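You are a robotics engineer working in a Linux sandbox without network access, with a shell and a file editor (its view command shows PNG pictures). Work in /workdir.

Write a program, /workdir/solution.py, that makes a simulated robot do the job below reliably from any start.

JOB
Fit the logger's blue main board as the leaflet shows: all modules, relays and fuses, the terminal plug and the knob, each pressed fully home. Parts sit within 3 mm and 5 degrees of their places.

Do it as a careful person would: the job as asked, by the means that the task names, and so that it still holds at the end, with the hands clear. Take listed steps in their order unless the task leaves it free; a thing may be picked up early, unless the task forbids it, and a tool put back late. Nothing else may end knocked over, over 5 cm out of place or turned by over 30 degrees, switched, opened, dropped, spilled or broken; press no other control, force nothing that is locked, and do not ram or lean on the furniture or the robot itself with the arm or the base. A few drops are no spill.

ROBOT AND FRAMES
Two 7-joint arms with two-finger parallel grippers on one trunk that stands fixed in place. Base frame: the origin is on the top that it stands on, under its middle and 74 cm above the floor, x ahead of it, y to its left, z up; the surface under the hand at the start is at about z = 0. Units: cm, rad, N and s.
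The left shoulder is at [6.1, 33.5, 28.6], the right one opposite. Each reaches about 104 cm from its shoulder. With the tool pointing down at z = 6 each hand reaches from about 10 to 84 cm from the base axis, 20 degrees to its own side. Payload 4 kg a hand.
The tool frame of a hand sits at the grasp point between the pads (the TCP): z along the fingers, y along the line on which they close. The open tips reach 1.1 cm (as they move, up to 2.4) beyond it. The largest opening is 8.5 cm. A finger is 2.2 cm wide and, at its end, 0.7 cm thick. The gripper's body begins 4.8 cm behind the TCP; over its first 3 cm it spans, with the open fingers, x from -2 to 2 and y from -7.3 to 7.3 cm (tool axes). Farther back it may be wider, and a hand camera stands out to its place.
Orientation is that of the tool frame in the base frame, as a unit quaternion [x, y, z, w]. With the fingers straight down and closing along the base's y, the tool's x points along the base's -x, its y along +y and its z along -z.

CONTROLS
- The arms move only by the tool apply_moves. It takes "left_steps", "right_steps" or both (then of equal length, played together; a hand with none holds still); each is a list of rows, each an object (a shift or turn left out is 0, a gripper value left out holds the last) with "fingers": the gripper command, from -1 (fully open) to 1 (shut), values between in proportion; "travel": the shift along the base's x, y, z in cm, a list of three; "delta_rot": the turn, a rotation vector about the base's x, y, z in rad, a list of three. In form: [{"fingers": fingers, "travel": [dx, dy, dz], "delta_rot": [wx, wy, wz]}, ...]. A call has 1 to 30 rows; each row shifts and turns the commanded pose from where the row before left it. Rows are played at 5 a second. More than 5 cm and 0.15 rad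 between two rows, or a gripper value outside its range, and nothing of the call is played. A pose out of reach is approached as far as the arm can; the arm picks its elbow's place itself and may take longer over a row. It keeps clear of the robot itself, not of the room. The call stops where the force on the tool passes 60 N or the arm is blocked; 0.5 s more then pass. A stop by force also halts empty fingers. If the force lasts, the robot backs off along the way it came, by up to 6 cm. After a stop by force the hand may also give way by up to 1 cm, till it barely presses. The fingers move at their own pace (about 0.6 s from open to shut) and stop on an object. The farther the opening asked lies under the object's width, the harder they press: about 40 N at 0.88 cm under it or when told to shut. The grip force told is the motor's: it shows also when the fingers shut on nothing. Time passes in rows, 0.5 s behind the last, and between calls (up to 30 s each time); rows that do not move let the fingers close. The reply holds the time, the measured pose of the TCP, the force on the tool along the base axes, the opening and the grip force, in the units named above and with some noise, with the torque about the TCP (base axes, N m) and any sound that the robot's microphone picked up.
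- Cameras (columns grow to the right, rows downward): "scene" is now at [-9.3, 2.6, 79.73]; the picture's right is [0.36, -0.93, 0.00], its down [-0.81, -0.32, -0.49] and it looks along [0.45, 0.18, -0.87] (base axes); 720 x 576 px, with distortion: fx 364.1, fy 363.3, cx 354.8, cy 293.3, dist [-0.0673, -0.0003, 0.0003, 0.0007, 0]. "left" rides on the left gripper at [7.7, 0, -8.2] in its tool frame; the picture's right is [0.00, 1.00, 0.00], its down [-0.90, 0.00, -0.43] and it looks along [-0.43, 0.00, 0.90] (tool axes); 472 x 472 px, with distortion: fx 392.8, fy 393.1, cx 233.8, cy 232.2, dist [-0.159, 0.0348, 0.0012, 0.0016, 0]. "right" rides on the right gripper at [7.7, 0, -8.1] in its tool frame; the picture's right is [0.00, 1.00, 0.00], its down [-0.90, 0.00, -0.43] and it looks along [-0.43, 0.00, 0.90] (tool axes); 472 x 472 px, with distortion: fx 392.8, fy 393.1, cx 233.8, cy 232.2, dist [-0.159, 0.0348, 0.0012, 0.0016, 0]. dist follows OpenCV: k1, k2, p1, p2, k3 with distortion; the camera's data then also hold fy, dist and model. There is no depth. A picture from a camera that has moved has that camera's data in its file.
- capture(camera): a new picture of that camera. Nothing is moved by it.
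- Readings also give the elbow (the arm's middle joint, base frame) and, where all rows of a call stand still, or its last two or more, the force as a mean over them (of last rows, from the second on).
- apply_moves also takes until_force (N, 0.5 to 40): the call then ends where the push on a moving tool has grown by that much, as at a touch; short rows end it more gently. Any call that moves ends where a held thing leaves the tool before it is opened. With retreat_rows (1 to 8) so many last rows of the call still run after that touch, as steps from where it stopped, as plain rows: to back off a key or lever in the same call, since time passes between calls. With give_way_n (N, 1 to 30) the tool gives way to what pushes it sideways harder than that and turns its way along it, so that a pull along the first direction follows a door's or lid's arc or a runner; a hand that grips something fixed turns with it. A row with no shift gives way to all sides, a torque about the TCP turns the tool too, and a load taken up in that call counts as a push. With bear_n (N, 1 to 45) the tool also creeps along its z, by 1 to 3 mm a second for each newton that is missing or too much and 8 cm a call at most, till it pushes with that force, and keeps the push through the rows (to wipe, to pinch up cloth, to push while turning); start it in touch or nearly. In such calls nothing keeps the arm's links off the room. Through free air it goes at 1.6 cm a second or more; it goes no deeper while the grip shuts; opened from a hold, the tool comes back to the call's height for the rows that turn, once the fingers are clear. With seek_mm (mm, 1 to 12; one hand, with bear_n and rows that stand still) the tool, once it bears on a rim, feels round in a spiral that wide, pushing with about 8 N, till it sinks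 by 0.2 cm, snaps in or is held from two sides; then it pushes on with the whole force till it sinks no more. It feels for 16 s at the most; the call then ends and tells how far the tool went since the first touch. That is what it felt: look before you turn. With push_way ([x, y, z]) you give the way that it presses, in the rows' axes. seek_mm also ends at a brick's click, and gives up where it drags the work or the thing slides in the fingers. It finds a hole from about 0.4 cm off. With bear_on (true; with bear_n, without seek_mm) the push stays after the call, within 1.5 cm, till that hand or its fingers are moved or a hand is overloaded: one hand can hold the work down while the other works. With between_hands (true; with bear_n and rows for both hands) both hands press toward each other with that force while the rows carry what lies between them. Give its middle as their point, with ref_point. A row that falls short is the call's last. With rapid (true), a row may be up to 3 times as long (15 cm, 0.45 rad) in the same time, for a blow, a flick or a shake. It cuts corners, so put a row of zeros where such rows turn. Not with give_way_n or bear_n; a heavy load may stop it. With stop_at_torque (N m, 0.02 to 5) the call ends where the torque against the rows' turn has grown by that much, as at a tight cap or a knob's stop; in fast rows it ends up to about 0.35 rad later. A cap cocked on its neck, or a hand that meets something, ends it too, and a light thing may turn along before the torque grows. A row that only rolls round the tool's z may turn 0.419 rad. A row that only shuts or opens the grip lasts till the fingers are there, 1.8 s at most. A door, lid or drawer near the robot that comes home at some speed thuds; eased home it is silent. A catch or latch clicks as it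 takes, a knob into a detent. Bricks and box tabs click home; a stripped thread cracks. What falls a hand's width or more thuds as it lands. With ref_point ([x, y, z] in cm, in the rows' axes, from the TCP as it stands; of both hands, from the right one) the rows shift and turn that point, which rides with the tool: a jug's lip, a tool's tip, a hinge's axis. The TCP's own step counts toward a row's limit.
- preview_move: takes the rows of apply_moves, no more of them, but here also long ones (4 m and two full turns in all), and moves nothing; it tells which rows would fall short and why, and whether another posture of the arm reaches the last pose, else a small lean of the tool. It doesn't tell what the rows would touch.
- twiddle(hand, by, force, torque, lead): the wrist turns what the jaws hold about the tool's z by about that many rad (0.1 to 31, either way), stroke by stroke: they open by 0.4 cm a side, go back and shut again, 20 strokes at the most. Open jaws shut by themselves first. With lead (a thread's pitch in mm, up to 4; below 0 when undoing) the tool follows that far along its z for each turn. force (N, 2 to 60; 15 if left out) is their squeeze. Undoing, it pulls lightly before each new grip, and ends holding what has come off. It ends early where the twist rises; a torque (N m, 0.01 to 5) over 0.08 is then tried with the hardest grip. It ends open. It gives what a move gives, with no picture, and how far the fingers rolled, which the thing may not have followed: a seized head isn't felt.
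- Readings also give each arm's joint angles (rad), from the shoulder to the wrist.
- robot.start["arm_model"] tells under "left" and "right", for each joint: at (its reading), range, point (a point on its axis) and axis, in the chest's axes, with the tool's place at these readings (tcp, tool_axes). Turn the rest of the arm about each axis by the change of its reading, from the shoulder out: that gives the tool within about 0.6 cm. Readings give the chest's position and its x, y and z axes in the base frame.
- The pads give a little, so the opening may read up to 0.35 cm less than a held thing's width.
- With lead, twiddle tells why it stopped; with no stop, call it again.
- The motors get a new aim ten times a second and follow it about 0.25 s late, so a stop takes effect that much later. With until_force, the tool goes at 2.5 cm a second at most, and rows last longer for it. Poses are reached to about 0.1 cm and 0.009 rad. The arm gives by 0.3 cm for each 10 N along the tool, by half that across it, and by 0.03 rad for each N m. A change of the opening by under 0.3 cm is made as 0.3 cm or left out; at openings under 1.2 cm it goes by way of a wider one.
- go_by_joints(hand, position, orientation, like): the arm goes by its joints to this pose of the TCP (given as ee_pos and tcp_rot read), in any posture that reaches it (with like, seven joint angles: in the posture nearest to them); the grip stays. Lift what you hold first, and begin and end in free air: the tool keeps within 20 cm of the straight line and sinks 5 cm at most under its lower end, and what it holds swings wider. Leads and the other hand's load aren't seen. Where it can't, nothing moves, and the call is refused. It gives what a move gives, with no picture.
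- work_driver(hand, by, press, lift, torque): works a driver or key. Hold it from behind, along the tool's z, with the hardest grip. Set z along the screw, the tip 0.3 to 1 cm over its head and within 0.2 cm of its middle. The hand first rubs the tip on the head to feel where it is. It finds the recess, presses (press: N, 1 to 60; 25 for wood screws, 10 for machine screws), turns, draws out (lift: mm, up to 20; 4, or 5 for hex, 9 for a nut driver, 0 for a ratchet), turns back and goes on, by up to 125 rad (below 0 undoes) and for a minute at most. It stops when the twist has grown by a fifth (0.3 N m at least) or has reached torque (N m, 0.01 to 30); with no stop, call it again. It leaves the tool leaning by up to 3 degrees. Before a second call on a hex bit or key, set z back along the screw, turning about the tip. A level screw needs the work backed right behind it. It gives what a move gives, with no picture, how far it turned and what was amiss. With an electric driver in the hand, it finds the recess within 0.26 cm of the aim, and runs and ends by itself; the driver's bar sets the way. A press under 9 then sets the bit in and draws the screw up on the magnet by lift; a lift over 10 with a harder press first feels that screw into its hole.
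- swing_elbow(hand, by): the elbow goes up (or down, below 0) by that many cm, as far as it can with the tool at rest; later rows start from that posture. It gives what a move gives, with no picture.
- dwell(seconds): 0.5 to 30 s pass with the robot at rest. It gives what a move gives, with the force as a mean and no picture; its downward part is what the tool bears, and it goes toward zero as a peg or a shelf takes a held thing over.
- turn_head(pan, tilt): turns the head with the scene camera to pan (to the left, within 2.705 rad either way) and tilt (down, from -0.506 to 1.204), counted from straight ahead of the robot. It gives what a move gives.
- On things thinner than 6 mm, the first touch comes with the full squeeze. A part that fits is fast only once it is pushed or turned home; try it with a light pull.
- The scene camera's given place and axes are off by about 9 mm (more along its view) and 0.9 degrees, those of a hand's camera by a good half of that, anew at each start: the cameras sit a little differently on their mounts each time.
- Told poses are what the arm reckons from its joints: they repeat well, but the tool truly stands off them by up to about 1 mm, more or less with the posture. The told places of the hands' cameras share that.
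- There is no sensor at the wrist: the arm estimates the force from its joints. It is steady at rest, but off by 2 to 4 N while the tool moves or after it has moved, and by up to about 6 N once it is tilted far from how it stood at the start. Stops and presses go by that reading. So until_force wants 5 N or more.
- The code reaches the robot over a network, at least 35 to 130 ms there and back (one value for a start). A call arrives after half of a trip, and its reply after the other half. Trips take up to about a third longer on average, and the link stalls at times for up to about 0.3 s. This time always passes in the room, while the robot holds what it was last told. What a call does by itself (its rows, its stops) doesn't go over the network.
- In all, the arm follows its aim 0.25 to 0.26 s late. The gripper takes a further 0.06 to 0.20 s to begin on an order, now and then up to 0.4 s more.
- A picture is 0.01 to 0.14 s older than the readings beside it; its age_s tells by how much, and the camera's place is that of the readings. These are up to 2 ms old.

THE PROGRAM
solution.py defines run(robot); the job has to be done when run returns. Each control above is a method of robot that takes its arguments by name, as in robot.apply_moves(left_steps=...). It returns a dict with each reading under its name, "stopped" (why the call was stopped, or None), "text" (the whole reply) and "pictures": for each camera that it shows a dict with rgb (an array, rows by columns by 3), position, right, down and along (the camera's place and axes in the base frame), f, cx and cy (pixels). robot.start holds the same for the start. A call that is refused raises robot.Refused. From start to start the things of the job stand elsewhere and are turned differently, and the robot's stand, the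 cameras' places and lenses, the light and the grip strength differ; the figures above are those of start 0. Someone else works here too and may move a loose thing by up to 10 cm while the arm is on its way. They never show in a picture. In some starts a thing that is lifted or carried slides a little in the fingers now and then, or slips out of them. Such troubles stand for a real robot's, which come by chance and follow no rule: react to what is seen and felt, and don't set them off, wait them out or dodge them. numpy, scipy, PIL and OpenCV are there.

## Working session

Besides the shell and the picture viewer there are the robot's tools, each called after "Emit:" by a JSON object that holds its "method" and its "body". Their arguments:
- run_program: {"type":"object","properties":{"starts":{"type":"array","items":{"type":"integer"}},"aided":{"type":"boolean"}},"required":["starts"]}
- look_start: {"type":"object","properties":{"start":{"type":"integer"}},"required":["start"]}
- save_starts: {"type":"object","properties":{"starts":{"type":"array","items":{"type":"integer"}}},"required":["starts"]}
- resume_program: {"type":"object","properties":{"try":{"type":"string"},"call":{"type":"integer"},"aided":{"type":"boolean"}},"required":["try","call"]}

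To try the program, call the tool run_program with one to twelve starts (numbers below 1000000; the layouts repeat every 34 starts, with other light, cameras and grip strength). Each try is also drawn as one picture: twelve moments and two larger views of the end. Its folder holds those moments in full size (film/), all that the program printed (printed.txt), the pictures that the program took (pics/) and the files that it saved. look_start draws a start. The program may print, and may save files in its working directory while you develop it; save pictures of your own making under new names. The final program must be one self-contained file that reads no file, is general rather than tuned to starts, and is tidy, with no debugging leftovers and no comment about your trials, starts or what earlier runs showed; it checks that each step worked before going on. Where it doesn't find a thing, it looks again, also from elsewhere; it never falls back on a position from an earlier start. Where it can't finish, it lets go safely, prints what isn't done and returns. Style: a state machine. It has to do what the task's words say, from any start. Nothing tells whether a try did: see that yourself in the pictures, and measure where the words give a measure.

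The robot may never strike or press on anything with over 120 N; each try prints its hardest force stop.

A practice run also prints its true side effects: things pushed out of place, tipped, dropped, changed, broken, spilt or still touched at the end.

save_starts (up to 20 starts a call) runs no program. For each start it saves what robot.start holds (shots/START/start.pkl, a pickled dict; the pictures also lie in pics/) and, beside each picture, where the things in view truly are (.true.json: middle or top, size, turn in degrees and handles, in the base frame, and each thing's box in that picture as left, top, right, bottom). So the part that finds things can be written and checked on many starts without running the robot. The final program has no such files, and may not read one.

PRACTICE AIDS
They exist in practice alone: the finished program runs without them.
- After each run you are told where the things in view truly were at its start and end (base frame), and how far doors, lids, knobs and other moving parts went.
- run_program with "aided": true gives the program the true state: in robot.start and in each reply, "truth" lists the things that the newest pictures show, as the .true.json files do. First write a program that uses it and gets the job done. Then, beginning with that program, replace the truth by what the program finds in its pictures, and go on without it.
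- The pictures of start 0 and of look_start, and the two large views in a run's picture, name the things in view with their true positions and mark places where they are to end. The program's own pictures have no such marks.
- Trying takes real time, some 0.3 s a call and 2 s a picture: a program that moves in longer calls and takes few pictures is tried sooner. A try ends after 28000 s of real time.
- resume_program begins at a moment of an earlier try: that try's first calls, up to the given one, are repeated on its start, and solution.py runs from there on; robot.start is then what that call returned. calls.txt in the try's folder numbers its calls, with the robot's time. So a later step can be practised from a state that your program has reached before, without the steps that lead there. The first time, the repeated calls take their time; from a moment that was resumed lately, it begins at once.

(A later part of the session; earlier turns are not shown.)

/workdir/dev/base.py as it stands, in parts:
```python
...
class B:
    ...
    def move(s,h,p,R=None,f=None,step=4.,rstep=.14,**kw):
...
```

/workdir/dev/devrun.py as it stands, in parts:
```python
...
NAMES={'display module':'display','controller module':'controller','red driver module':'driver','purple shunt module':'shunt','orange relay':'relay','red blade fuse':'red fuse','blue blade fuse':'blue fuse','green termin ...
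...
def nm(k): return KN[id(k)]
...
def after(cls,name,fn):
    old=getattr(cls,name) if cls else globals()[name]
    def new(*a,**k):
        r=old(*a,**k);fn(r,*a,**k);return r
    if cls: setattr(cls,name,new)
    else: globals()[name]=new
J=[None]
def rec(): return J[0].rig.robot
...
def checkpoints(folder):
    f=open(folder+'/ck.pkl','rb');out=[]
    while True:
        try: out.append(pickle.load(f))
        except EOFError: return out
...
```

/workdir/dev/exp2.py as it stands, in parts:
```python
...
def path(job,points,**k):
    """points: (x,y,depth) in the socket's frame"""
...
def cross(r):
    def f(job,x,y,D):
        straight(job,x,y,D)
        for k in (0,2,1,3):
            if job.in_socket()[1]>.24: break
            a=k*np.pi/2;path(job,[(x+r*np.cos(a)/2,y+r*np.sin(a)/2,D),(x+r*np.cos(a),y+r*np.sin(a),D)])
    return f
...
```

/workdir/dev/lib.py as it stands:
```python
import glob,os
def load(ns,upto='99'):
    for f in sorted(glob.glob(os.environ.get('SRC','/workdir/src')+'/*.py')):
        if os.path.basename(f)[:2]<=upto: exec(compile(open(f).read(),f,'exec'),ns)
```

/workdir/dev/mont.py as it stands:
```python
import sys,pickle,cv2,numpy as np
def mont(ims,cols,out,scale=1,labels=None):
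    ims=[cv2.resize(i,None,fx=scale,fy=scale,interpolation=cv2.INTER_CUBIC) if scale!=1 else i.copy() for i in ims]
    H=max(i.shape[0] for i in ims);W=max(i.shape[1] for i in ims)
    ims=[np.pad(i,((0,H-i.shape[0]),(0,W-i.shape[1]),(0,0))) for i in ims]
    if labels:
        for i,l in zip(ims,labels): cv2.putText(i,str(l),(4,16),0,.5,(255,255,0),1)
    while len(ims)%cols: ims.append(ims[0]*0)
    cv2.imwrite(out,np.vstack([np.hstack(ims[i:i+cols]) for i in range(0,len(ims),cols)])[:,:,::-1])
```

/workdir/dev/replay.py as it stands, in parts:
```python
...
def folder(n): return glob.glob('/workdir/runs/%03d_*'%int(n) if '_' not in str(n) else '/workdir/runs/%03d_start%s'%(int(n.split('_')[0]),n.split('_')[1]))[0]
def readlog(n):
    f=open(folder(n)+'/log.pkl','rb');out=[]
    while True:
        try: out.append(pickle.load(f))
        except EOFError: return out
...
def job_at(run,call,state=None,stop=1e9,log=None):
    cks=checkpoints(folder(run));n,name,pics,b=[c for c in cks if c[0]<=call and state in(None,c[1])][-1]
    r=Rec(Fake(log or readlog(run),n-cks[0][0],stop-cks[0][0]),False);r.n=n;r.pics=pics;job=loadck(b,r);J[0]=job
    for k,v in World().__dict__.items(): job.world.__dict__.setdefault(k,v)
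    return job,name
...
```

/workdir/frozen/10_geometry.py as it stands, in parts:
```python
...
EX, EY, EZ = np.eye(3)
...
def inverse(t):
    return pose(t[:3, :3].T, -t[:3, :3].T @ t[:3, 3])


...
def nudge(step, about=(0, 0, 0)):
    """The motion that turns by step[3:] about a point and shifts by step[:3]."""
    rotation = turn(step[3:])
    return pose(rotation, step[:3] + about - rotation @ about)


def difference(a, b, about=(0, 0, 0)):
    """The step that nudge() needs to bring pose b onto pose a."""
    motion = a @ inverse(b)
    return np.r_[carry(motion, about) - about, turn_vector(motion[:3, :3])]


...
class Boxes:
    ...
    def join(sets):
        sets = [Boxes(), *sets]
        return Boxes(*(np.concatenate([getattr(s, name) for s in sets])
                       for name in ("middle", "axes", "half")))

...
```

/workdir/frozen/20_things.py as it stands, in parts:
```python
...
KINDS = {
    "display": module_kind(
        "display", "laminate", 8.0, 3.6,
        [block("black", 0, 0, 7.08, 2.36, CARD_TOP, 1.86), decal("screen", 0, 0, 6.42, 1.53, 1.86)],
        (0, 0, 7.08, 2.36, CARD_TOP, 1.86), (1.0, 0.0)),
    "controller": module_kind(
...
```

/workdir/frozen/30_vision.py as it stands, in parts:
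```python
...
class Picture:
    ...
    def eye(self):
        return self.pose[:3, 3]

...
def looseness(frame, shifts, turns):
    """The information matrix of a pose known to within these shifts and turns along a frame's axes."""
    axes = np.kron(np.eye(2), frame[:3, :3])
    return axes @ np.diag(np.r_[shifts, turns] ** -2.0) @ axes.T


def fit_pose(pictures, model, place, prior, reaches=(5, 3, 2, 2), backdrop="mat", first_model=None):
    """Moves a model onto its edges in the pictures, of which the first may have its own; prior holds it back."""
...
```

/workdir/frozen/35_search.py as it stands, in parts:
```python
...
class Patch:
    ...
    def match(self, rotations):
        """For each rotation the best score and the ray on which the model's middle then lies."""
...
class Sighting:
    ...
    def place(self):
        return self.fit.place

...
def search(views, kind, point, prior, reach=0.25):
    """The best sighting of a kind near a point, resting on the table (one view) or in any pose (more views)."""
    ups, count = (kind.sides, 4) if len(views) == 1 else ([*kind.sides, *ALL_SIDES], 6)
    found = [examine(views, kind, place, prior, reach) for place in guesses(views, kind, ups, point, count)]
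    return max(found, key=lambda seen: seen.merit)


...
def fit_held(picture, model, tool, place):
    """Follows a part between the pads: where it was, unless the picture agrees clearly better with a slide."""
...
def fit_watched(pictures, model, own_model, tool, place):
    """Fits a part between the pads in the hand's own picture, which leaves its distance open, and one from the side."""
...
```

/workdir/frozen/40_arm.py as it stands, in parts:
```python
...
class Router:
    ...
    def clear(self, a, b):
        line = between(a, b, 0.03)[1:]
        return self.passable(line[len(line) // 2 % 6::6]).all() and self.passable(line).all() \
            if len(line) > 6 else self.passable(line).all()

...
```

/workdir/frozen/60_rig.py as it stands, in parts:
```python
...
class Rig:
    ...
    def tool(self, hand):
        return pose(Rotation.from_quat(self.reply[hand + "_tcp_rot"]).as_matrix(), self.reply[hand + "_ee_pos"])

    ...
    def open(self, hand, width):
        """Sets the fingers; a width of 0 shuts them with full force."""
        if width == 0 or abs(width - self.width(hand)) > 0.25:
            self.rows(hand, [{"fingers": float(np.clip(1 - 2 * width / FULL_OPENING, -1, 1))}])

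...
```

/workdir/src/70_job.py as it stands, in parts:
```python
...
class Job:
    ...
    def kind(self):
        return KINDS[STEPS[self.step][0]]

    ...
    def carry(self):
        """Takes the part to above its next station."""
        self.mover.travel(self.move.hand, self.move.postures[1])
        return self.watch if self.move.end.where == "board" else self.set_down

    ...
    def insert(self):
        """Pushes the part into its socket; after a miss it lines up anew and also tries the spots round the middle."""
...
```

```bash
cd /workdir && cat > dev/tilts2.py <<'E'
"""tilts2.py RUNS: true and estimated tilt at the sightings of line_up"""
import sys,glob,re,collections
S=collections.defaultdict(list)
for n in sys.argv[1:]:
  for d in sorted(glob.glob('/workdir/runs/%03d_*'%int(n))):
    st=None;prev=None
    for l in open(d+'/log.txt'):
        m=re.match(r'\[(\w+)\] step (\d+)',l)
        if m:
            prev=st;st=m[1];step=int(m[2])
            if st=='line_up' and prev=='watch': cur=[];S[step].append(cur)
        if st=='line_up' and prev=='watch' and l.startswith('   watched'):
            t=re.search(r't(\d+)/(\d+)$',l.strip())
            if t: cur.append('%s/%s'%(t[1],t[2]))
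for k in sorted(S): print(k,' '.join('>'.join(c) for c in S[k]))
E
python3 dev/tilts2.py 30 31 32 34; cat dev/mk_stereo.py dev/t_stereo.py
```

```text
0 0/1>0/0 0/0>0/0 0/0>0/0 0/0>0/0 0/0>0/0 0/0>0/0 0/0>0/1 0/0>0/0 2/2>0/0 0/0>0/0 0/0>0/0 0/0>0/0 0/0>0/0 0/1>0/0 0/0>0/0
1 1/1>0/0 1/1>1/0 0/1>0/0 2/1>1/1 0/1>1/1 1/0>1/0 0/0>0/0 0/0>0/0 0/0>0/0 0/0>0/0 1/1>1/1 0/0>0/0 2/2>3/2 0/0>0/1 0/1>1/0
2 0/1>0/0 2/1>0/0 0/0>0/0 0/0>0/0 0/0>0/0 0/1>0/0 1/1>0/0 0/0>0/0 0/0>0/0 0/0>0/0 0/0>1/1 1/1>0/0 0/1>1/0 0/0>0/1 0/0>0/0
3 1/0>1/1 0/1>1/1 2/1>1/1 0/0>0/4 0/2>2/1 1/2>1/2 0/1>1/1 2/2>1/3 1/1>0/1 0/1>1/1 0/1>1/1 0/0>0/1 0/0>0/1 0/1>0/1 0/3>2/1
4 0/1>2/0 0/1>1/0 0/1>1/0 0/2>1/0 0/0>1/0 2/1>0/0 0/0>1/0 0/0>0/0 0/1>1/0 0/0>0/0 0/0>0/1 0/0>0/0 0/0>0/3 1/0>1/0 1/1>1/0
5 0/0>1/1 0/0>1/0 0/1>1/0 0/1>0/0 0/1>1/0 0/1>0/2 1/0>0/4 0/1>1/0 2/2>1/2 0/1>1/2 0/3>3/0 1/2>1/0 0/1>1/0 3/4>0/1 0/0>1/2
6 1/3>3/5 1/2>1/0 1/0>1/0 1/1>1/2 3/1>2/0 2/1>1/1 1/3>2/3 0/1>0/2 2/1>2/3 2/0>2/2 4/1>4/1 1/0>0/0 4/1>4/0 0/0>1/1 2/3>1/2 2/1>2/1
7 1/1>1/0 0/2>2/1 0/4>3/3 0/1>1/1 2/1>2/2 1/1>1/2 1/2>3/2 0/1>1/0 2/3>1/2 1/2>3/1 1/1>1/0 3/2>1/0 1/1>1/2 4/5>1/2 1/2>1/2
8 0/1>1/0 0/1>1/0 0/1>1/1 0/0>1/1 2/1>0/0 0/7>7/8 0/0>0/1 1/1>1/1  0/2>1/0 0/1>1/1 1/3>3/1 0/1>1/0 0/1>1/0 1/1>2/1
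9 0/1>1/1 0/0>0/0 0/0>0/0 0/0>0/0 0/0>0/0 0/0>1/0 0/0>0/0 0/0>1/1 0/0>0/0 0/0>0/0 0/0>0/0 0/2>2/0 0/1>1/0 0/0>0/0 0/0>0/0
"""mk_stereo.py RUN..: collects the two-view cases of logged runs into dev/stereo_RUN.pkl"""
import sys,os;os.environ['SRC']='/workdir/frozen';sys.path.insert(0,'/workdir/dev')
from replay import *
import devrun
CASES=[];PREV=[None]
after(None,'fit_held',lambda r,p,m,tool,place:PREV.__setitem__(0,(place,r)))
def grab(r,pics,*a):
    j=J[0];h=j.mover.hold;tool=j.rig.tool(h.hand)
    T=[t for t in rec().truth if NAMES.get(t['name'])==nm(j.kind)]
    c=carry(r.place,j.kind.model.middle)
    t=min(T,key=lambda t:np.linalg.norm(t['centre']-c)) if T else None
    B=[t for t in rec().truth if NAMES.get(t['name'])=='board']
    ps=[]
    for p in pics:
        p=copy.copy(p);p.rgb=p.rgb.astype(np.float16);p.smooth=p.smooth.astype(np.float16);p.__dict__.pop('file',None);ps.append(p)
    CASES.append(dict(run=run,n=rec().n,kind=nm(j.kind),pics=ps,tool=tool,prev=PREV[0][0],mono=PREV[0][1].place,seen=h.model,truth=t,board=j.move.end.place@inverse(j.move.end.socket),tboard=B[0] if B else None,old=r.place))
after(None,'fit_watched',grab)
for run in sys.argv[1:]:
    log=readlog(run);cks=checkpoints(folder(run));CASES.clear();so=sys.stdout
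    for a,b in zip(cks,cks[1:]):
        if a[1] in('line_up','insert'):
            job,name=job_at(run,a[0],a[1],b[0],log);sys.stdout=open(os.devnull,'w')
            job.rig.robot.truth=next(o['truth'] for n,k,o in log[a[0]::-1] if isinstance(o,dict) and o.get('truth'))
            try: getattr(job,name)()
            except (Setback,Diverged): pass
            sys.stdout=so
    pickle.dump(CASES,open('/workdir/dev/stereo_%s.pkl'%run,'wb'));print(run,len(CASES))
import sys,glob,pickle,time;sys.path.insert(0,'/workdir/dev')
import lib;lib.load(globals())
np.set_printoptions(precision=2,suppress=True,linewidth=220)
class U(pickle.Unpickler):
    def find_class(s,m,n): return globals()[n] if m=='devrun' else super().find_class(m,n)
C=[c for f in sorted(glob.glob('/workdir/dev/stereo_*.pkl')) for c in U(open(f,'rb')).load()]
for c in C:
    for p in c['pics']: p.rgb=p.rgb.astype(np.float32);p.smooth=p.smooth.astype(np.float32)
C=[c for c in C if c['truth'] and c['tboard'] and c['truth']['tilt']<30]
def err(c,P):
    m=KINDS[c['kind']].model;tb=np.array(c['tboard']['centre'])*(1,1,0)+(0,0,.08)
    d=carry(P,m.middle)-c['board'][:3,3]-(np.array(c['truth']['centre'])-tb)
    return np.r_[d,np.degrees(np.arccos(min(P[2,2],1)))-c['truth']['tilt']]
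def slid(c,rng,size=1):
    m=KINDS[c['kind']].model;t=c['tool'];P=c['prev'];a=rng.uniform(0,6.3);r=rng.uniform(.2,.6)*size
    return nudge(np.r_[r*(t[:3,0]*np.cos(a)+t[:3,2]*np.sin(a)),t[:3,1]*rng.uniform(-.17,.17)*size],carry(P,m.middle))@P
def evaluate(fn,seeds=(None,0,1),show=.2,kinds=None):
    E={}
    for i,c in enumerate(C):
        if kinds and c['kind'] not in kinds: continue
        for s in seeds:
            start=c['prev'] if s is None else slid(c,np.random.default_rng(1000*s+i))
            P,note=fn(c,start);e=err(c,P);E.setdefault((c['kind'].split()[-1],s is not None),[]).append(e)
            if np.linalg.norm(e[:2])>show or abs(e[3])>5: print('  ',c['run'],c['n'],c['kind'],s,e,note)
    for k,e in sorted(E.items()):
        e=np.array(e);h=np.linalg.norm(e[:,:2],axis=1);print(k,len(e),'xy med %.2f max %.2f  z %.2f max %.2f tilt med %.1f max %.1f'%(np.median(h),h.max(),np.median(e[:,2]),abs(e[:,2]).max(),np.median(abs(e[:,3])),abs(e[:,3]).max()))
def mono(c,start):
    f=fit_held(c['pics'][0],c['seen'],c['tool'],start);return f.place,'%.2f'%f.support
def fit_multi(pictures, models, place, prior, reaches, anchor=None, ws=(1,1)):
    anchor = place if anchor is None else anchor
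    for reach in reaches:
        middle = carry(place, models[0].middle)
        found = [measure_edges(picture, model, place, reach, None) for picture,model in zip(pictures,models)]
        points, slope, offset, weight = (np.concatenate([getattr(edges, name) for edges in found]) for name in ("points", "slope", "offset", "weight"))
        which=np.concatenate([np.full(len(e.offset),k) for k,e in enumerate(found)]).astype(int);W=np.array(ws)[which]
        rows = np.c_[slope, np.cross(points - middle, slope)]
        strayed, step = difference(place, anchor, middle), np.zeros(6)
        for width in reach * np.array([1.0, 0.6, 0.35, 0.25, 0.25]):
            trust = W*weight / (1 + ((offset - rows @ step) / width) ** 2) ** 2
            information = rows.T @ (rows * trust[:, None])
            step = np.linalg.solve(information + prior, rows.T @ (offset * trust) - prior @ strayed)
        place = nudge(step, middle) @ place
    on_edge = (np.abs(offset - rows @ step) < 0.8) & (weight > 0.1)
    f=Fit(place, information, on_edge.sum() / max(len(on_edge), 1), int(on_edge.sum()))
    f.sups=np.array([on_edge[which==k].sum()/max((which==k).sum(),1) for k in range(len(pictures))]);f.ns=np.array([(which==k).sum() for k in range(len(pictures))])
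    return f
```

```bash
cd /workdir && cat dev/lib.py && df -h . | tail -1 && free -g | head -2 && cat > dev/mk_stereo2.py <<'E'
"""mk_stereo2.py RUN..: collects the two-view cases of logged runs into dev/st2/RUN.pkl"""
import sys,os;sys.path.insert(0,'/workdir/dev')
from replay import *
import devrun
CASES=[];PREV=[None];CUR=[None]
after(None,'fit_held',lambda r,p,m,tool,place:PREV.__setitem__(0,(place,r)))
def grab(r,pics,*a):
    j=J[0];h=j.mover.hold;tool=j.rig.tool(h.hand)
    T=[t for t in rec().truth if NAMES.get(t['name'])==nm(j.kind)]
    c=carry(r.place,j.kind.model.middle)
    t=min(T,key=lambda t:np.linalg.norm(t['centre']-c)) if T else None
    B=[t for t in rec().truth if NAMES.get(t['name'])=='board']
    ps=[]
    for p in pics:
        p=copy.copy(p);p.rgb=None;p.smooth=p.smooth.astype(np.float16);p.__dict__.pop('file',None);ps.append(p)
    CASES.append(dict(run=run,n=rec().n,state=CUR[0],step=j.step,kind=nm(j.kind),pics=ps,tool=tool,prev=PREV[0][0],mono=PREV[0][1].place,start=a[-1],seen=h.model,truth=t,board=j.move.end.place@inverse(j.move.end.socket),end=j.move.end.place,tboard=B[0] if B else None,old=r.place))
after(None,'fit_watched',grab)
os.makedirs('/workdir/dev/st2',exist_ok=True)
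for run in sys.argv[1:]:
    log=readlog(run);cks=checkpoints(folder(run));CASES.clear();so=sys.stdout
    for z,a,b in zip(cks,cks[1:],cks[2:]):
        if a[1] in('line_up','insert'):
            CUR[0]=(z[1],a[1],a[0])
            job,name=job_at(run,a[0],a[1],b[0],log);sys.stdout=open(os.devnull,'w')
            job.rig.robot.truth=next(o['truth'] for n,k,o in log[a[0]::-1] if isinstance(o,dict) and o.get('truth'))
            try: getattr(job,name)()
            except (Setback,Diverged): pass
            sys.stdout=so
    pickle.dump(CASES,open('/workdir/dev/st2/%s.pkl'%run,'wb'));print(run,len(CASES),flush=True)
E
export OMP_NUM_THREADS=1
(python3 dev/mk_stereo2.py 30_15 30_16 30_17 31_18 31_19 31_20 31_21 > /tmp/a.txt 2>&1 &
python3 dev/mk_stereo2.py 32_22 32_23 32_24 32_25 34_26 34_27 34_28 34_29 > /tmp/b.txt 2>&1; wait); cat /tmp/a.txt /tmp/b.txt; du -sh dev/st2
```

```text
import glob,os
def load(ns,upto='99'):
    for f in sorted(glob.glob(os.environ.get('SRC','/workdir/src')+'/*.py')):
        if os.path.basename(f)[:2]<=upto: exec(compile(open(f).read(),f,'exec'),ns)
/dev/vda        252G   15G   67G  19% /
               total        used        free      shared  buff/cache   available
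Mem:               3           0           1           0           1           3
30_15 20
30_16 22
30_17 20
31_18 21
31_19 20
31_20 20
31_21 23
32_22 20
32_23 19
32_24 20
32_25 20
34_26 24
34_27 26
34_28 20
34_29 22
822M	dev/st2
```

```bash
cd /workdir && cat > dev/t_st2.py <<'E'
import sys,glob,pickle,time,collections;sys.path.insert(0,'/workdir/dev')
import lib;lib.load(globals())
np.set_printoptions(precision=2,suppress=True,linewidth=220)
class U(pickle.Unpickler):
    def find_class(s,m,n): return globals()[n] if m=='devrun' else super().find_class(m,n)
def cases(part=None):
    for k,f in enumerate(sorted(glob.glob('/workdir/dev/st2/*.pkl'))):
        if part is not None and k%2!=part: continue
        for c in U(open(f,'rb')).load():
            if c['truth'] and c['truth']['tilt']<30:
                for p in c['pics']: p.smooth=p.smooth.astype(np.float32)
                yield c
def tilt(P): return np.degrees(np.arccos(min(P[2,2],1)))
def swing(c,P,Q): return np.degrees(difference(P,Q)[3:]@c['tool'][:3,1])
E
cat > /tmp/p1.py <<'E'
exec(open('/workdir/dev/t_st2.py').read())
for c in cases():
    if c['state'][1]!='line_up' or abs(tilt(c['old'])-c['truth']['tilt'])<1.8: continue
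    m=KINDS[c['kind']].model;tool=c['tool'];place=c['start'];middle=carry(place,m.middle)
    tight=looseness(tool,(0.2,0.1,0.2),(0.01,0.002,0.01));out=[]
    for sw in (-6,-4,-2,0,2,4,6):
        f=fit_pose(c['pics'],m,nudge(np.r_[0,0,0,tool[:3,1]*np.radians(sw)],middle)@place,tight,(5,3,2,2),None,c['seen']);out.append('%.2f'%f.support)
    f=fit_pose(c['pics'],m,c['old'],looseness(tool,(0.2,0.1,0.2),(0.01,0.07,0.01)),(2,),None,c['seen'])
    A=np.kron(np.eye(2),tool[:3,:3]);cov=np.linalg.inv(A.T@(f.information+looseness(tool,(0.2,0.1,0.2),(0.01,1,0.01)))@A)
    print(c['run'],c['n'],c['kind'],'true',c['truth']['tilt'],'start %.1f old %.1f swing %.1f sup %.2f n %d sd %.1f'%(tilt(place),tilt(c['old']),swing(c,c['old'],place),f.support,f.count,np.degrees(cov[4,4]**.5)),'|',*out)
E
OMP_NUM_THREADS=1 python3 /tmp/p1.py
```

```text
30_15 339 relay true 2 start 0.4 old 0.2 swing 0.3 sup 0.78 n 301 sd 0.3 | 0.53 0.66 0.73 0.77 0.68 0.60 0.55
30_15 545 red fuse true 1 start 4.8 old 3.1 swing -1.7 sup 0.85 n 216 sd 1.1 | 0.84 0.85 0.93 0.85 0.72 0.71 0.69
30_15 548 red fuse true 3 start 0.8 old 4.9 swing -5.6 sup 0.77 n 188 sd 1.1 | 0.78 0.75 0.73 0.67 0.61 0.54 0.54
30_16 494 blue fuse true 0 start 4.9 old 1.9 swing -3.1 sup 0.85 n 184 sd 0.8 | 0.74 0.81 0.85 0.77 0.71 0.65 0.56
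30_17 695 blue fuse true 0 start 0.5 old 3.6 swing 3.9 sup 0.80 n 184 sd 1.0 | 0.56 0.62 0.66 0.72 0.78 0.80 0.80
31_18 310 shunt true 0 start 5.0 old 3.6 swing 1.4 sup 0.70 n 148 sd 0.7 | 0.45 0.54 0.62 0.61 0.73 0.69 0.69
31_19 264 shunt true 0 start 2.2 old 2.1 swing -0.1 sup 0.72 n 146 sd 1.2 | 0.61 0.62 0.68 0.72 0.72 0.63 0.53
31_19 579 red fuse true 3 start 0.7 old 0.6 swing -0.5 sup 0.75 n 174 sd 1.0 | 0.46 0.45 0.50 0.51 0.54 0.50 0.45
31_20 462 relay true 0 start 5.5 old 1.8 swing -3.6 sup 0.73 n 220 sd 0.3 | 0.71 0.71 0.69 0.60 0.55 0.54 0.50
31_20 726 plug true 0 start 0.2 old 7.3 swing -7.3 sup 0.62 n 76 sd 0.9 | 0.39 0.31 0.34 0.39 0.41 0.31 0.34
31_21 422 relay true 0 start 0.3 old 3.9 swing 4.1 sup 0.74 n 241 sd 0.4 | 0.59 0.65 0.68 0.76 0.69 0.74 0.62
32_24 582 blue fuse true 3 start 0.6 old 1.2 swing -1.8 sup 0.92 n 191 sd 0.9 | 0.77 0.90 0.91 0.87 0.74 0.64 0.64
32_25 450 relay true 0 start 0.1 old 2.5 swing 2.6 sup 0.77 n 297 sd 0.4 | 0.58 0.59 0.69 0.69 0.78 0.74 0.57
32_25 453 relay true 3 start 6.6 old 0.3 swing -6.3 sup 0.65 n 187 sd 0.3 | 0.66 0.58 0.54 0.54 0.49 0.46 0.44
32_25 552 red fuse true 4 start 0.2 old 0.5 swing 0.7 sup 0.69 n 151 sd 1.0 | 0.62 0.60 0.61 0.61 0.65 0.63 0.62
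32_25 555 red fuse true 4 start 0.5 old 1.0 swing -1.5 sup 0.68 n 157 sd 0.8 | 0.64 0.63 0.68 0.68 0.65 0.59 0.61
34_26 742 plug true 1 start 3.5 old 3.0 swing 0.5 sup 0.78 n 204 sd 0.5 | 0.40 0.52 0.58 0.63 0.62 0.54 0.59
34_26 857 knob true 0 start 0.2 old 2.5 swing 2.3 sup 0.79 n 102 sd 0.6 | 0.61 0.66 0.55 0.77 0.78 0.73 0.64
34_27 200 controller true 4 start 0.3 old 2.1 swing -2.0 sup 0.69 n 341 sd 0.4 | 0.53 0.53 0.48 0.62 0.59 0.46 0.38
34_27 371 relay true 0 start 0.1 old 3.3 swing 3.4 sup 0.81 n 236 sd 0.7 | 0.53 0.59 0.75 0.79 0.83 0.79 0.71
34_27 551 red fuse true 4 start 5.0 old 0.9 swing -5.2 sup 0.72 n 129 sd 1.0 | 0.68 0.71 0.66 0.64 0.57 0.51 0.54
34_27 554 red fuse true 4 start 0.5 old 0.3 swing 0.3 sup 0.69 n 123 sd 1.0 | 0.64 0.62 0.71 0.72 0.68 0.60 0.66
34_29 328 shunt true 0 start 2.8 old 3.0 swing -0.2 sup 0.77 n 167 sd 0.9 | 0.67 0.73 0.75 0.77 0.68 0.64 0.61
```

```bash
cd /workdir && cat > /tmp/p2.py <<'E'
exec(open('/workdir/dev/t_st2.py').read())
part=int(sys.argv[1]);OUT=[]
for i,c in enumerate(cases(part)):
    if c['state'][1]!='line_up' or c['truth']['tilt']>1 or c['kind'] in('display',): continue
    m=KINDS[c['kind']].model;tool=c['tool'];rng=np.random.default_rng(i)
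    base=c['prev'];mid=carry(base,m.middle)
    # upright version of the last known pose
    up=np.cross(base[:3,2],EZ);true=nudge(np.r_[0,0,0,up],mid)@base
    if tilt(base)>2.5: true=nudge(np.r_[0,0,0,np.cross(c['old'][:3,2],EZ)],carry(c['old'],m.middle))@c['old']
    for s in (0,3,5,8):
        a=rng.uniform(0,6.3);r=rng.uniform(0,.4)*(s>0)
        place=nudge(np.r_[r*(tool[:3,0]*np.cos(a)+tool[:3,2]*np.sin(a)),tool[:3,1]*np.radians(s)*rng.choice((-1,1))],carry(true,m.middle))@true
        mono=fit_held(c['pics'][0],c['seen'],tool,place);mono=mono.place if mono.support>.4 else place
        old=fit_watched(c['pics'],m,c['seen'],tool,mono)
        st=[fit_pose(c['pics'],m,p,looseness(tool,(0.2,0.1,0.2),(0.01,sw,0.01)),(5,3,2,2),None,c['seen']) for p,sw in((place,.002),(place,.006))]
        B=c['tboard'];tb=np.array(B['centre'])*(1,1,0)+(0,0,.08) if B else None
        def xy(P): return np.nan if tb is None else np.linalg.norm((carry(P,m.middle)-c['board'][:3,3]-(np.array(c['truth']['centre'])-tb))[:2])
        OUT.append((c['run'],c['n'],c['kind'],c['truth']['tilt'],s,[(tilt(f.place),f.support,f.count,swing(c,f.place,place),xy(f.place)) for f in (old,*st)]))
pickle.dump(OUT,open('/tmp/o%d.pkl'%part,'wb'))
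E
export OMP_NUM_THREADS=1; time (python3 /tmp/p2.py 0 & python3 /tmp/p2.py 1; wait)
```

```text
real	8m8.367s
user	13m7.860s
sys	2m5.935s
```

```bash
cd /workdir && cat > /tmp/p3.py <<'E'
import pickle,numpy as np
O=pickle.load(open('/tmp/o0.pkl','rb'))+pickle.load(open('/tmp/o1.pkl','rb'))
def rep(name,rule,kinds):
    line='%-16s'%name
    for s in (0,3,5,8):
        E=np.array([(lambda f:(f[0],f[4]))(rule(o[5])) for o in O if o[4]==s and any(k in o[2] for k in kinds)])
        line+=' | s%d n%d med %.1f >2.5:%2d >4:%2d >5:%2d xy>.15:%2d'%(s,len(E),np.median(E[:,0]),(E[:,0]>2.5).sum(),(E[:,0]>4).sum(),(E[:,0]>5).sum(),(E[:,1]>.15).sum())
    print(line)
for kinds in (('shunt','relay','plug'),('fuse',),('controller','driver','knob')):
    print(kinds)
    rep('old',lambda f:f[0],kinds)
    for k in (1,2):
        rep('steady%d'%k,lambda f:f[k],kinds)
        for th in (0.03,0.06,0.09,0.12): rep('st%d th%.2f'%(k,th),lambda f:f[0] if f[0][1]>f[k][1]+th else f[k],kinds)
print([ (o[0],o[1],o[2],np.round(o[5],2).tolist()) for o in O if o[4]==0 and o[5][0][0]>2.5])
E
python3 /tmp/p3.py
```

```text
('shunt', 'relay', 'plug')
old              | s0 n105 med 0.5 >2.5: 8 >4: 2 >5: 1 xy>.15: 3 | s3 n105 med 0.6 >2.5:10 >4: 5 >5: 1 xy>.15: 6 | s5 n105 med 0.6 >2.5: 9 >4: 3 >5: 1 xy>.15: 5 | s8 n105 med 0.6 >2.5: 9 >4: 2 >5: 1 xy>.15: 5
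steady1          | s0 n105 med 0.1 >2.5: 0 >4: 0 >5: 0 xy>.15: 4 | s3 n105 med 3.0 >2.5:105 >4: 0 >5: 0 xy>.15:41 | s5 n105 med 5.0 >2.5:105 >4:105 >5:38 xy>.15:41 | s8 n105 med 8.0 >2.5:105 >4:105 >5:105 xy>.15:33
st1 th0.03       | s0 n105 med 0.2 >2.5: 5 >4: 2 >5: 1 xy>.15: 3 | s3 n105 med 0.6 >2.5:11 >4: 4 >5: 1 xy>.15: 5 | s5 n105 med 0.6 >2.5:10 >4: 4 >5: 1 xy>.15: 4 | s8 n105 med 0.6 >2.5: 9 >4: 2 >5: 1 xy>.15: 5
st1 th0.06       | s0 n105 med 0.1 >2.5: 5 >4: 2 >5: 1 xy>.15: 2 | s3 n105 med 0.6 >2.5:17 >4: 3 >5: 1 xy>.15: 5 | s5 n105 med 0.6 >2.5:11 >4: 5 >5: 1 xy>.15: 4 | s8 n105 med 0.6 >2.5: 9 >4: 2 >5: 1 xy>.15: 5
st1 th0.09       | s0 n105 med 0.1 >2.5: 2 >4: 2 >5: 1 xy>.15: 1 | s3 n105 med 0.6 >2.5:19 >4: 3 >5: 1 xy>.15: 5 | s5 n105 med 0.6 >2.5:14 >4: 8 >5: 1 xy>.15: 4 | s8 n105 med 0.6 >2.5: 9 >4: 2 >5: 1 xy>.15: 5
st1 th0.12       | s0 n105 med 0.1 >2.5: 2 >4: 2 >5: 1 xy>.15: 1 | s3 n105 med 0.8 >2.5:32 >4: 3 >5: 1 xy>.15: 5 | s5 n105 med 0.7 >2.5:18 >4:13 >5: 2 xy>.15: 5 | s8 n105 med 0.6 >2.5:11 >4: 4 >5: 3 xy>.15: 5
steady2          | s0 n105 med 0.2 >2.5: 0 >4: 0 >5: 0 xy>.15: 3 | s3 n105 med 2.9 >2.5:103 >4: 0 >5: 0 xy>.15:43 | s5 n105 med 5.0 >2.5:105 >4:105 >5:26 xy>.15:39 | s8 n105 med 8.0 >2.5:105 >4:105 >5:105 xy>.15:32
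st2 th0.03       | s0 n105 med 0.2 >2.5: 5 >4: 2 >5: 1 xy>.15: 3 | s3 n105 med 0.6 >2.5:12 >4: 4 >5: 1 xy>.15: 5 | s5 n105 med 0.6 >2.5:10 >4: 4 >5: 1 xy>.15: 4 | s8 n105 med 0.6 >2.5: 9 >4: 2 >5: 1 xy>.15: 5
st2 th0.06       | s0 n105 med 0.2 >2.5: 5 >4: 2 >5: 1 xy>.15: 2 | s3 n105 med 0.6 >2.5:18 >4: 3 >5: 1 xy>.15: 5 | s5 n105 med 0.6 >2.5:14 >4: 8 >5: 1 xy>.15: 4 | s8 n105 med 0.6 >2.5: 9 >4: 2 >5: 1 xy>.15: 5
st2 th0.09       | s0 n105 med 0.2 >2.5: 2 >4: 2 >5: 1 xy>.15: 1 | s3 n105 med 0.7 >2.5:24 >4: 3 >5: 1 xy>.15: 6 | s5 n105 med 0.6 >2.5:14 >4: 8 >5: 1 xy>.15: 4 | s8 n105 med 0.6 >2.5: 9 >4: 2 >5: 1 xy>.15: 5
st2 th0.12       | s0 n105 med 0.2 >2.5: 2 >4: 2 >5: 1 xy>.15: 1 | s3 n105 med 0.8 >2.5:34 >4: 3 >5: 1 xy>.15: 8 | s5 n105 med 0.7 >2.5:18 >4:13 >5: 1 xy>.15: 5 | s8 n105 med 0.6 >2.5:11 >4: 4 >5: 3 xy>.15: 5
('fuse',)
old              | s0 n37 med 1.1 >2.5: 3 >4: 0 >5: 0 xy>.15: 1 | s3 n37 med 1.3 >2.5: 5 >4: 2 >5: 1 xy>.15: 0 | s5 n37 med 1.4 >2.5: 5 >4: 2 >5: 1 xy>.15: 3 | s8 n37 med 1.4 >2.5: 6 >4: 2 >5: 1 xy>.15: 3
steady1          | s0 n37 med 0.1 >2.5: 0 >4: 0 >5: 0 xy>.15: 4 | s3 n37 med 3.0 >2.5:37 >4: 0 >5: 0 xy>.15:10 | s5 n37 med 5.0 >2.5:37 >4:37 >5: 8 xy>.15:15 | s8 n37 med 8.0 >2.5:37 >4:37 >5:37 xy>.15:18
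st1 th0.03       | s0 n37 med 0.2 >2.5: 3 >4: 0 >5: 0 xy>.15: 1 | s3 n37 med 1.3 >2.5: 9 >4: 2 >5: 1 xy>.15: 0 | s5 n37 med 1.5 >2.5: 6 >4: 3 >5: 1 xy>.15: 3 | s8 n37 med 1.4 >2.5: 6 >4: 2 >5: 1 xy>.15: 3
st1 th0.06       | s0 n37 med 0.1 >2.5: 2 >4: 0 >5: 0 xy>.15: 1 | s3 n37 med 1.3 >2.5:12 >4: 2 >5: 1 xy>.15: 0 | s5 n37 med 1.5 >2.5: 8 >4: 6 >5: 1 xy>.15: 3 | s8 n37 med 1.4 >2.5: 6 >4: 2 >5: 1 xy>.15: 3
st1 th0.09       | s0 n37 med 0.1 >2.5: 1 >4: 0 >5: 0 xy>.15: 1 | s3 n37 med 1.7 >2.5:14 >4: 2 >5: 1 xy>.15: 0 | s5 n37 med 1.5 >2.5: 9 >4: 7 >5: 1 xy>.15: 3 | s8 n37 med 1.4 >2.5: 6 >4: 2 >5: 1 xy>.15: 3
st1 th0.12       | s0 n37 med 0.1 >2.5: 0 >4: 0 >5: 0 xy>.15: 1 | s3 n37 med 3.0 >2.5:20 >4: 1 >5: 0 xy>.15: 0 | s5 n37 med 1.8 >2.5:14 >4:12 >5: 1 xy>.15: 3 | s8 n37 med 1.4 >2.5: 7 >4: 3 >5: 2 xy>.15: 3
steady2          | s0 n37 med 0.1 >2.5: 0 >4: 0 >5: 0 xy>.15: 4 | s3 n37 med 3.0 >2.5:37 >4: 0 >5: 0 xy>.15:10 | s5 n37 med 5.0 >2.5:37 >4:37 >5: 7 xy>.15:15 | s8 n37 med 8.0 >2.5:37 >4:37 >5:37 xy>.15:17
st2 th0.03       | s0 n37 med 0.2 >2.5: 3 >4: 0 >5: 0 xy>.15: 1 | s3 n37 med 1.3 >2.5: 9 >4: 2 >5: 1 xy>.15: 0 | s5 n37 med 1.5 >2.5: 7 >4: 4 >5: 1 xy>.15: 3 | s8 n37 med 1.4 >2.5: 6 >4: 2 >5: 1 xy>.15: 3
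st2 th0.06       | s0 n37 med 0.1 >2.5: 2 >4: 0 >5: 0 xy>.15: 1 | s3 n37 med 1.3 >2.5:11 >4: 2 >5: 1 xy>.15: 0 | s5 n37 med 1.5 >2.5: 8 >4: 6 >5: 1 xy>.15: 3 | s8 n37 med 1.4 >2.5: 6 >4: 2 >5: 1 xy>.15: 3
st2 th0.09       | s0 n37 med 0.1 >2.5: 1 >4: 0 >5: 0 xy>.15: 1 | s3 n37 med 1.5 >2.5:13 >4: 2 >5: 1 xy>.15: 0 | s5 n37 med 1.5 >2.5: 9 >4: 7 >5: 1 xy>.15: 3 | s8 n37 med 1.4 >2.5: 6 >4: 2 >5: 1 xy>.15: 3
st2 th0.12       | s0 n37 med 0.1 >2.5: 0 >4: 0 >5: 0 xy>.15: 1 | s3 n37 med 2.9 >2.5:21 >4: 2 >5: 1 xy>.15: 0 | s5 n37 med 1.8 >2.5:13 >4:12 >5: 1 xy>.15: 3 | s8 n37 med 1.4 >2.5: 7 >4: 3 >5: 2 xy>.15: 3
('controller', 'driver', 'knob')
old              | s0 n87 med 0.3 >2.5: 0 >4: 0 >5: 0 xy>.15: 9 | s3 n87 med 0.4 >2.5: 0 >4: 0 >5: 0 xy>.15: 8 | s5 n87 med 0.4 >2.5: 0 >4: 0 >5: 0 xy>.15: 9 | s8 n87 med 0.4 >2.5: 0 >4: 0 >5: 0 xy>.15: 9
steady1          | s0 n87 med 0.1 >2.5: 0 >4: 0 >5: 0 xy>.15: 7 | s3 n87 med 3.0 >2.5:87 >4: 0 >5: 0 xy>.15:37 | s5 n87 med 5.0 >2.5:87 >4:87 >5:26 xy>.15:32 | s8 n87 med 8.0 >2.5:87 >4:87 >5:87 xy>.15:41
st1 th0.03       | s0 n87 med 0.1 >2.5: 0 >4: 0 >5: 0 xy>.15: 7 | s3 n87 med 0.4 >2.5: 0 >4: 0 >5: 0 xy>.15: 8 | s5 n87 med 0.4 >2.5: 0 >4: 0 >5: 0 xy>.15: 9 | s8 n87 med 0.4 >2.5: 0 >4: 0 >5: 0 xy>.15: 9
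st1 th0.06       | s0 n87 med 0.1 >2.5: 0 >4: 0 >5: 0 xy>.15: 7 | s3 n87 med 0.4 >2.5: 0 >4: 0 >5: 0 xy>.15: 8 | s5 n87 med 0.4 >2.5: 0 >4: 0 >5: 0 xy>.15: 9 | s8 n87 med 0.4 >2.5: 0 >4: 0 >5: 0 xy>.15: 9
st1 th0.09       | s0 n87 med 0.1 >2.5: 0 >4: 0 >5: 0 xy>.15: 7 | s3 n87 med 0.4 >2.5: 0 >4: 0 >5: 0 xy>.15: 8 | s5 n87 med 0.4 >2.5: 0 >4: 0 >5: 0 xy>.15: 9 | s8 n87 med 0.4 >2.5: 1 >4: 1 >5: 1 xy>.15: 9
st1 th0.12       | s0 n87 med 0.1 >2.5: 0 >4: 0 >5: 0 xy>.15: 7 | s3 n87 med 0.4 >2.5: 4 >4: 0 >5: 0 xy>.15: 8 | s5 n87 med 0.4 >2.5: 1 >4: 1 >5: 0 xy>.15: 9 | s8 n87 med 0.4 >2.5: 2 >4: 2 >5: 2 xy>.15: 9
steady2          | s0 n87 med 0.1 >2.5: 0 >4: 0 >5: 0 xy>.15: 7 | s3 n87 med 2.8 >2.5:75 >4: 0 >5: 0 xy>.15:37 | s5 n87 med 4.9 >2.5:87 >4:87 >5:19 xy>.15:28 | s8 n87 med 7.9 >2.5:87 >4:87 >5:87 xy>.15:38
st2 th0.03       | s0 n87 med 0.2 >2.5: 0 >4: 0 >5: 0 xy>.15: 7 | s3 n87 med 0.4 >2.5: 0 >4: 0 >5: 0 xy>.15: 8 | s5 n87 med 0.4 >2.5: 0 >4: 0 >5: 0 xy>.15: 9 | s8 n87 med 0.4 >2.5: 0 >4: 0 >5: 0 xy>.15: 9
st2 th0.06       | s0 n87 med 0.1 >2.5: 0 >4: 0 >5: 0 xy>.15: 7 | s3 n87 med 0.4 >2.5: 0 >4: 0 >5: 0 xy>.15: 8 | s5 n87 med 0.4 >2.5: 0 >4: 0 >5: 0 xy>.15: 9 | s8 n87 med 0.4 >2.5: 0 >4: 0 >5: 0 xy>.15: 9
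st2 th0.09       | s0 n87 med 0.1 >2.5: 0 >4: 0 >5: 0 xy>.15: 7 | s3 n87 med 0.4 >2.5: 3 >4: 0 >5: 0 xy>.15: 9 | s5 n87 med 0.4 >2.5: 0 >4: 0 >5: 0 xy>.15: 9 | s8 n87 med 0.4 >2.5: 1 >4: 1 >5: 1 xy>.15: 9
st2 th0.12       | s0 n87 med 0.1 >2.5: 0 >4: 0 >5: 0 xy>.15: 7 | s3 n87 med 0.4 >2.5: 4 >4: 0 >5: 0 xy>.15: 9 | s5 n87 med 0.4 >2.5: 1 >4: 1 >5: 0 xy>.15: 9 | s8 n87 med 0.4 >2.5: 2 >4: 2 >5: 2 xy>.15: 9
[('30_15', 545, 'red fuse', [[3.06, 0.92, 234.0, 3.06, 0.05], [0.09, 0.84, 213.0, -0.0, 0.03], [0.1, 0.84, 214.0, -0.03, 0.03]]), ('30_17', 695, 'blue fuse', [[3.59, 0.78, 179.0, 3.57, 0.11], [0.05, 0.74, 178.0, 0.0, 0.11], [0.06, 0.73, 176.0, 0.03, 0.11]]), ('31_21', 422, 'relay', [[4.0, 0.75, 244.0, 3.99, 0.09], [0.07, 0.76, 251.0, 0.01, 0.09], [0.12, 0.75, 250.0, 0.08, 0.09]]), ('32_25', 450, 'relay', [[2.5, 0.78, 301.0, 2.5, 0.05], [0.04, 0.7, 272.0, -0.0, 0.03], [0.04, 0.69, 269.0, -0.02, 0.03]]), ('34_27', 371, 'relay', [[3.32, 0.8, 235.0, 3.32, 0.13], [0.13, 0.79, 240.0, 0.01, 0.1], [0.15, 0.79, 240.0, 0.07, 0.1]]), ('34_29', 328, 'shunt', [[4.07, 0.8, 175.0, -4.07, 0.1], [0.06, 0.67, 142.0, -0.0, 0.09], [0.07, 0.67, 142.0, -0.02, 0.09]]), ('30_16', 494, 'blue fuse', [[2.71, 0.87, 185.0, 2.7, 0.04], [0.03, 0.77, 165.0, 0.01, 0.04], [0.09, 0.76, 164.0, 0.09, 0.04]]), ('31_18', 310, 'shunt', [[3.6, 0.75, 159.0, -3.6, 0.15], [0.08, 0.68, 142.0, 0.0, 0.07], [0.08, 0.69, 143.0, 0.01, 0.06]]), ('31_20', 726, 'plug', [[7.28, 0.62, 76.0, -7.28, 0.05], [0.14, 0.39, 56.0, 0.01, 0.22], [0.14, 0.39, 57.0, 0.04, 0.22]]), ('32_22', 315, 'shunt', [[2.83, 0.73, 161.0, 2.82, 0.13], [0.24, 0.72, 152.0, 0.0, 0.11], [0.25, 0.72, 152.0, 0.0, 0.11]]), ('34_26', 742, 'plug', [[2.95, 0.78, 204.0, -2.94, 0.09], [0.19, 0.71, 183.0, -0.01, 0.06], [0.21, 0.71, 183.0, -0.1, 0.06]])]
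```

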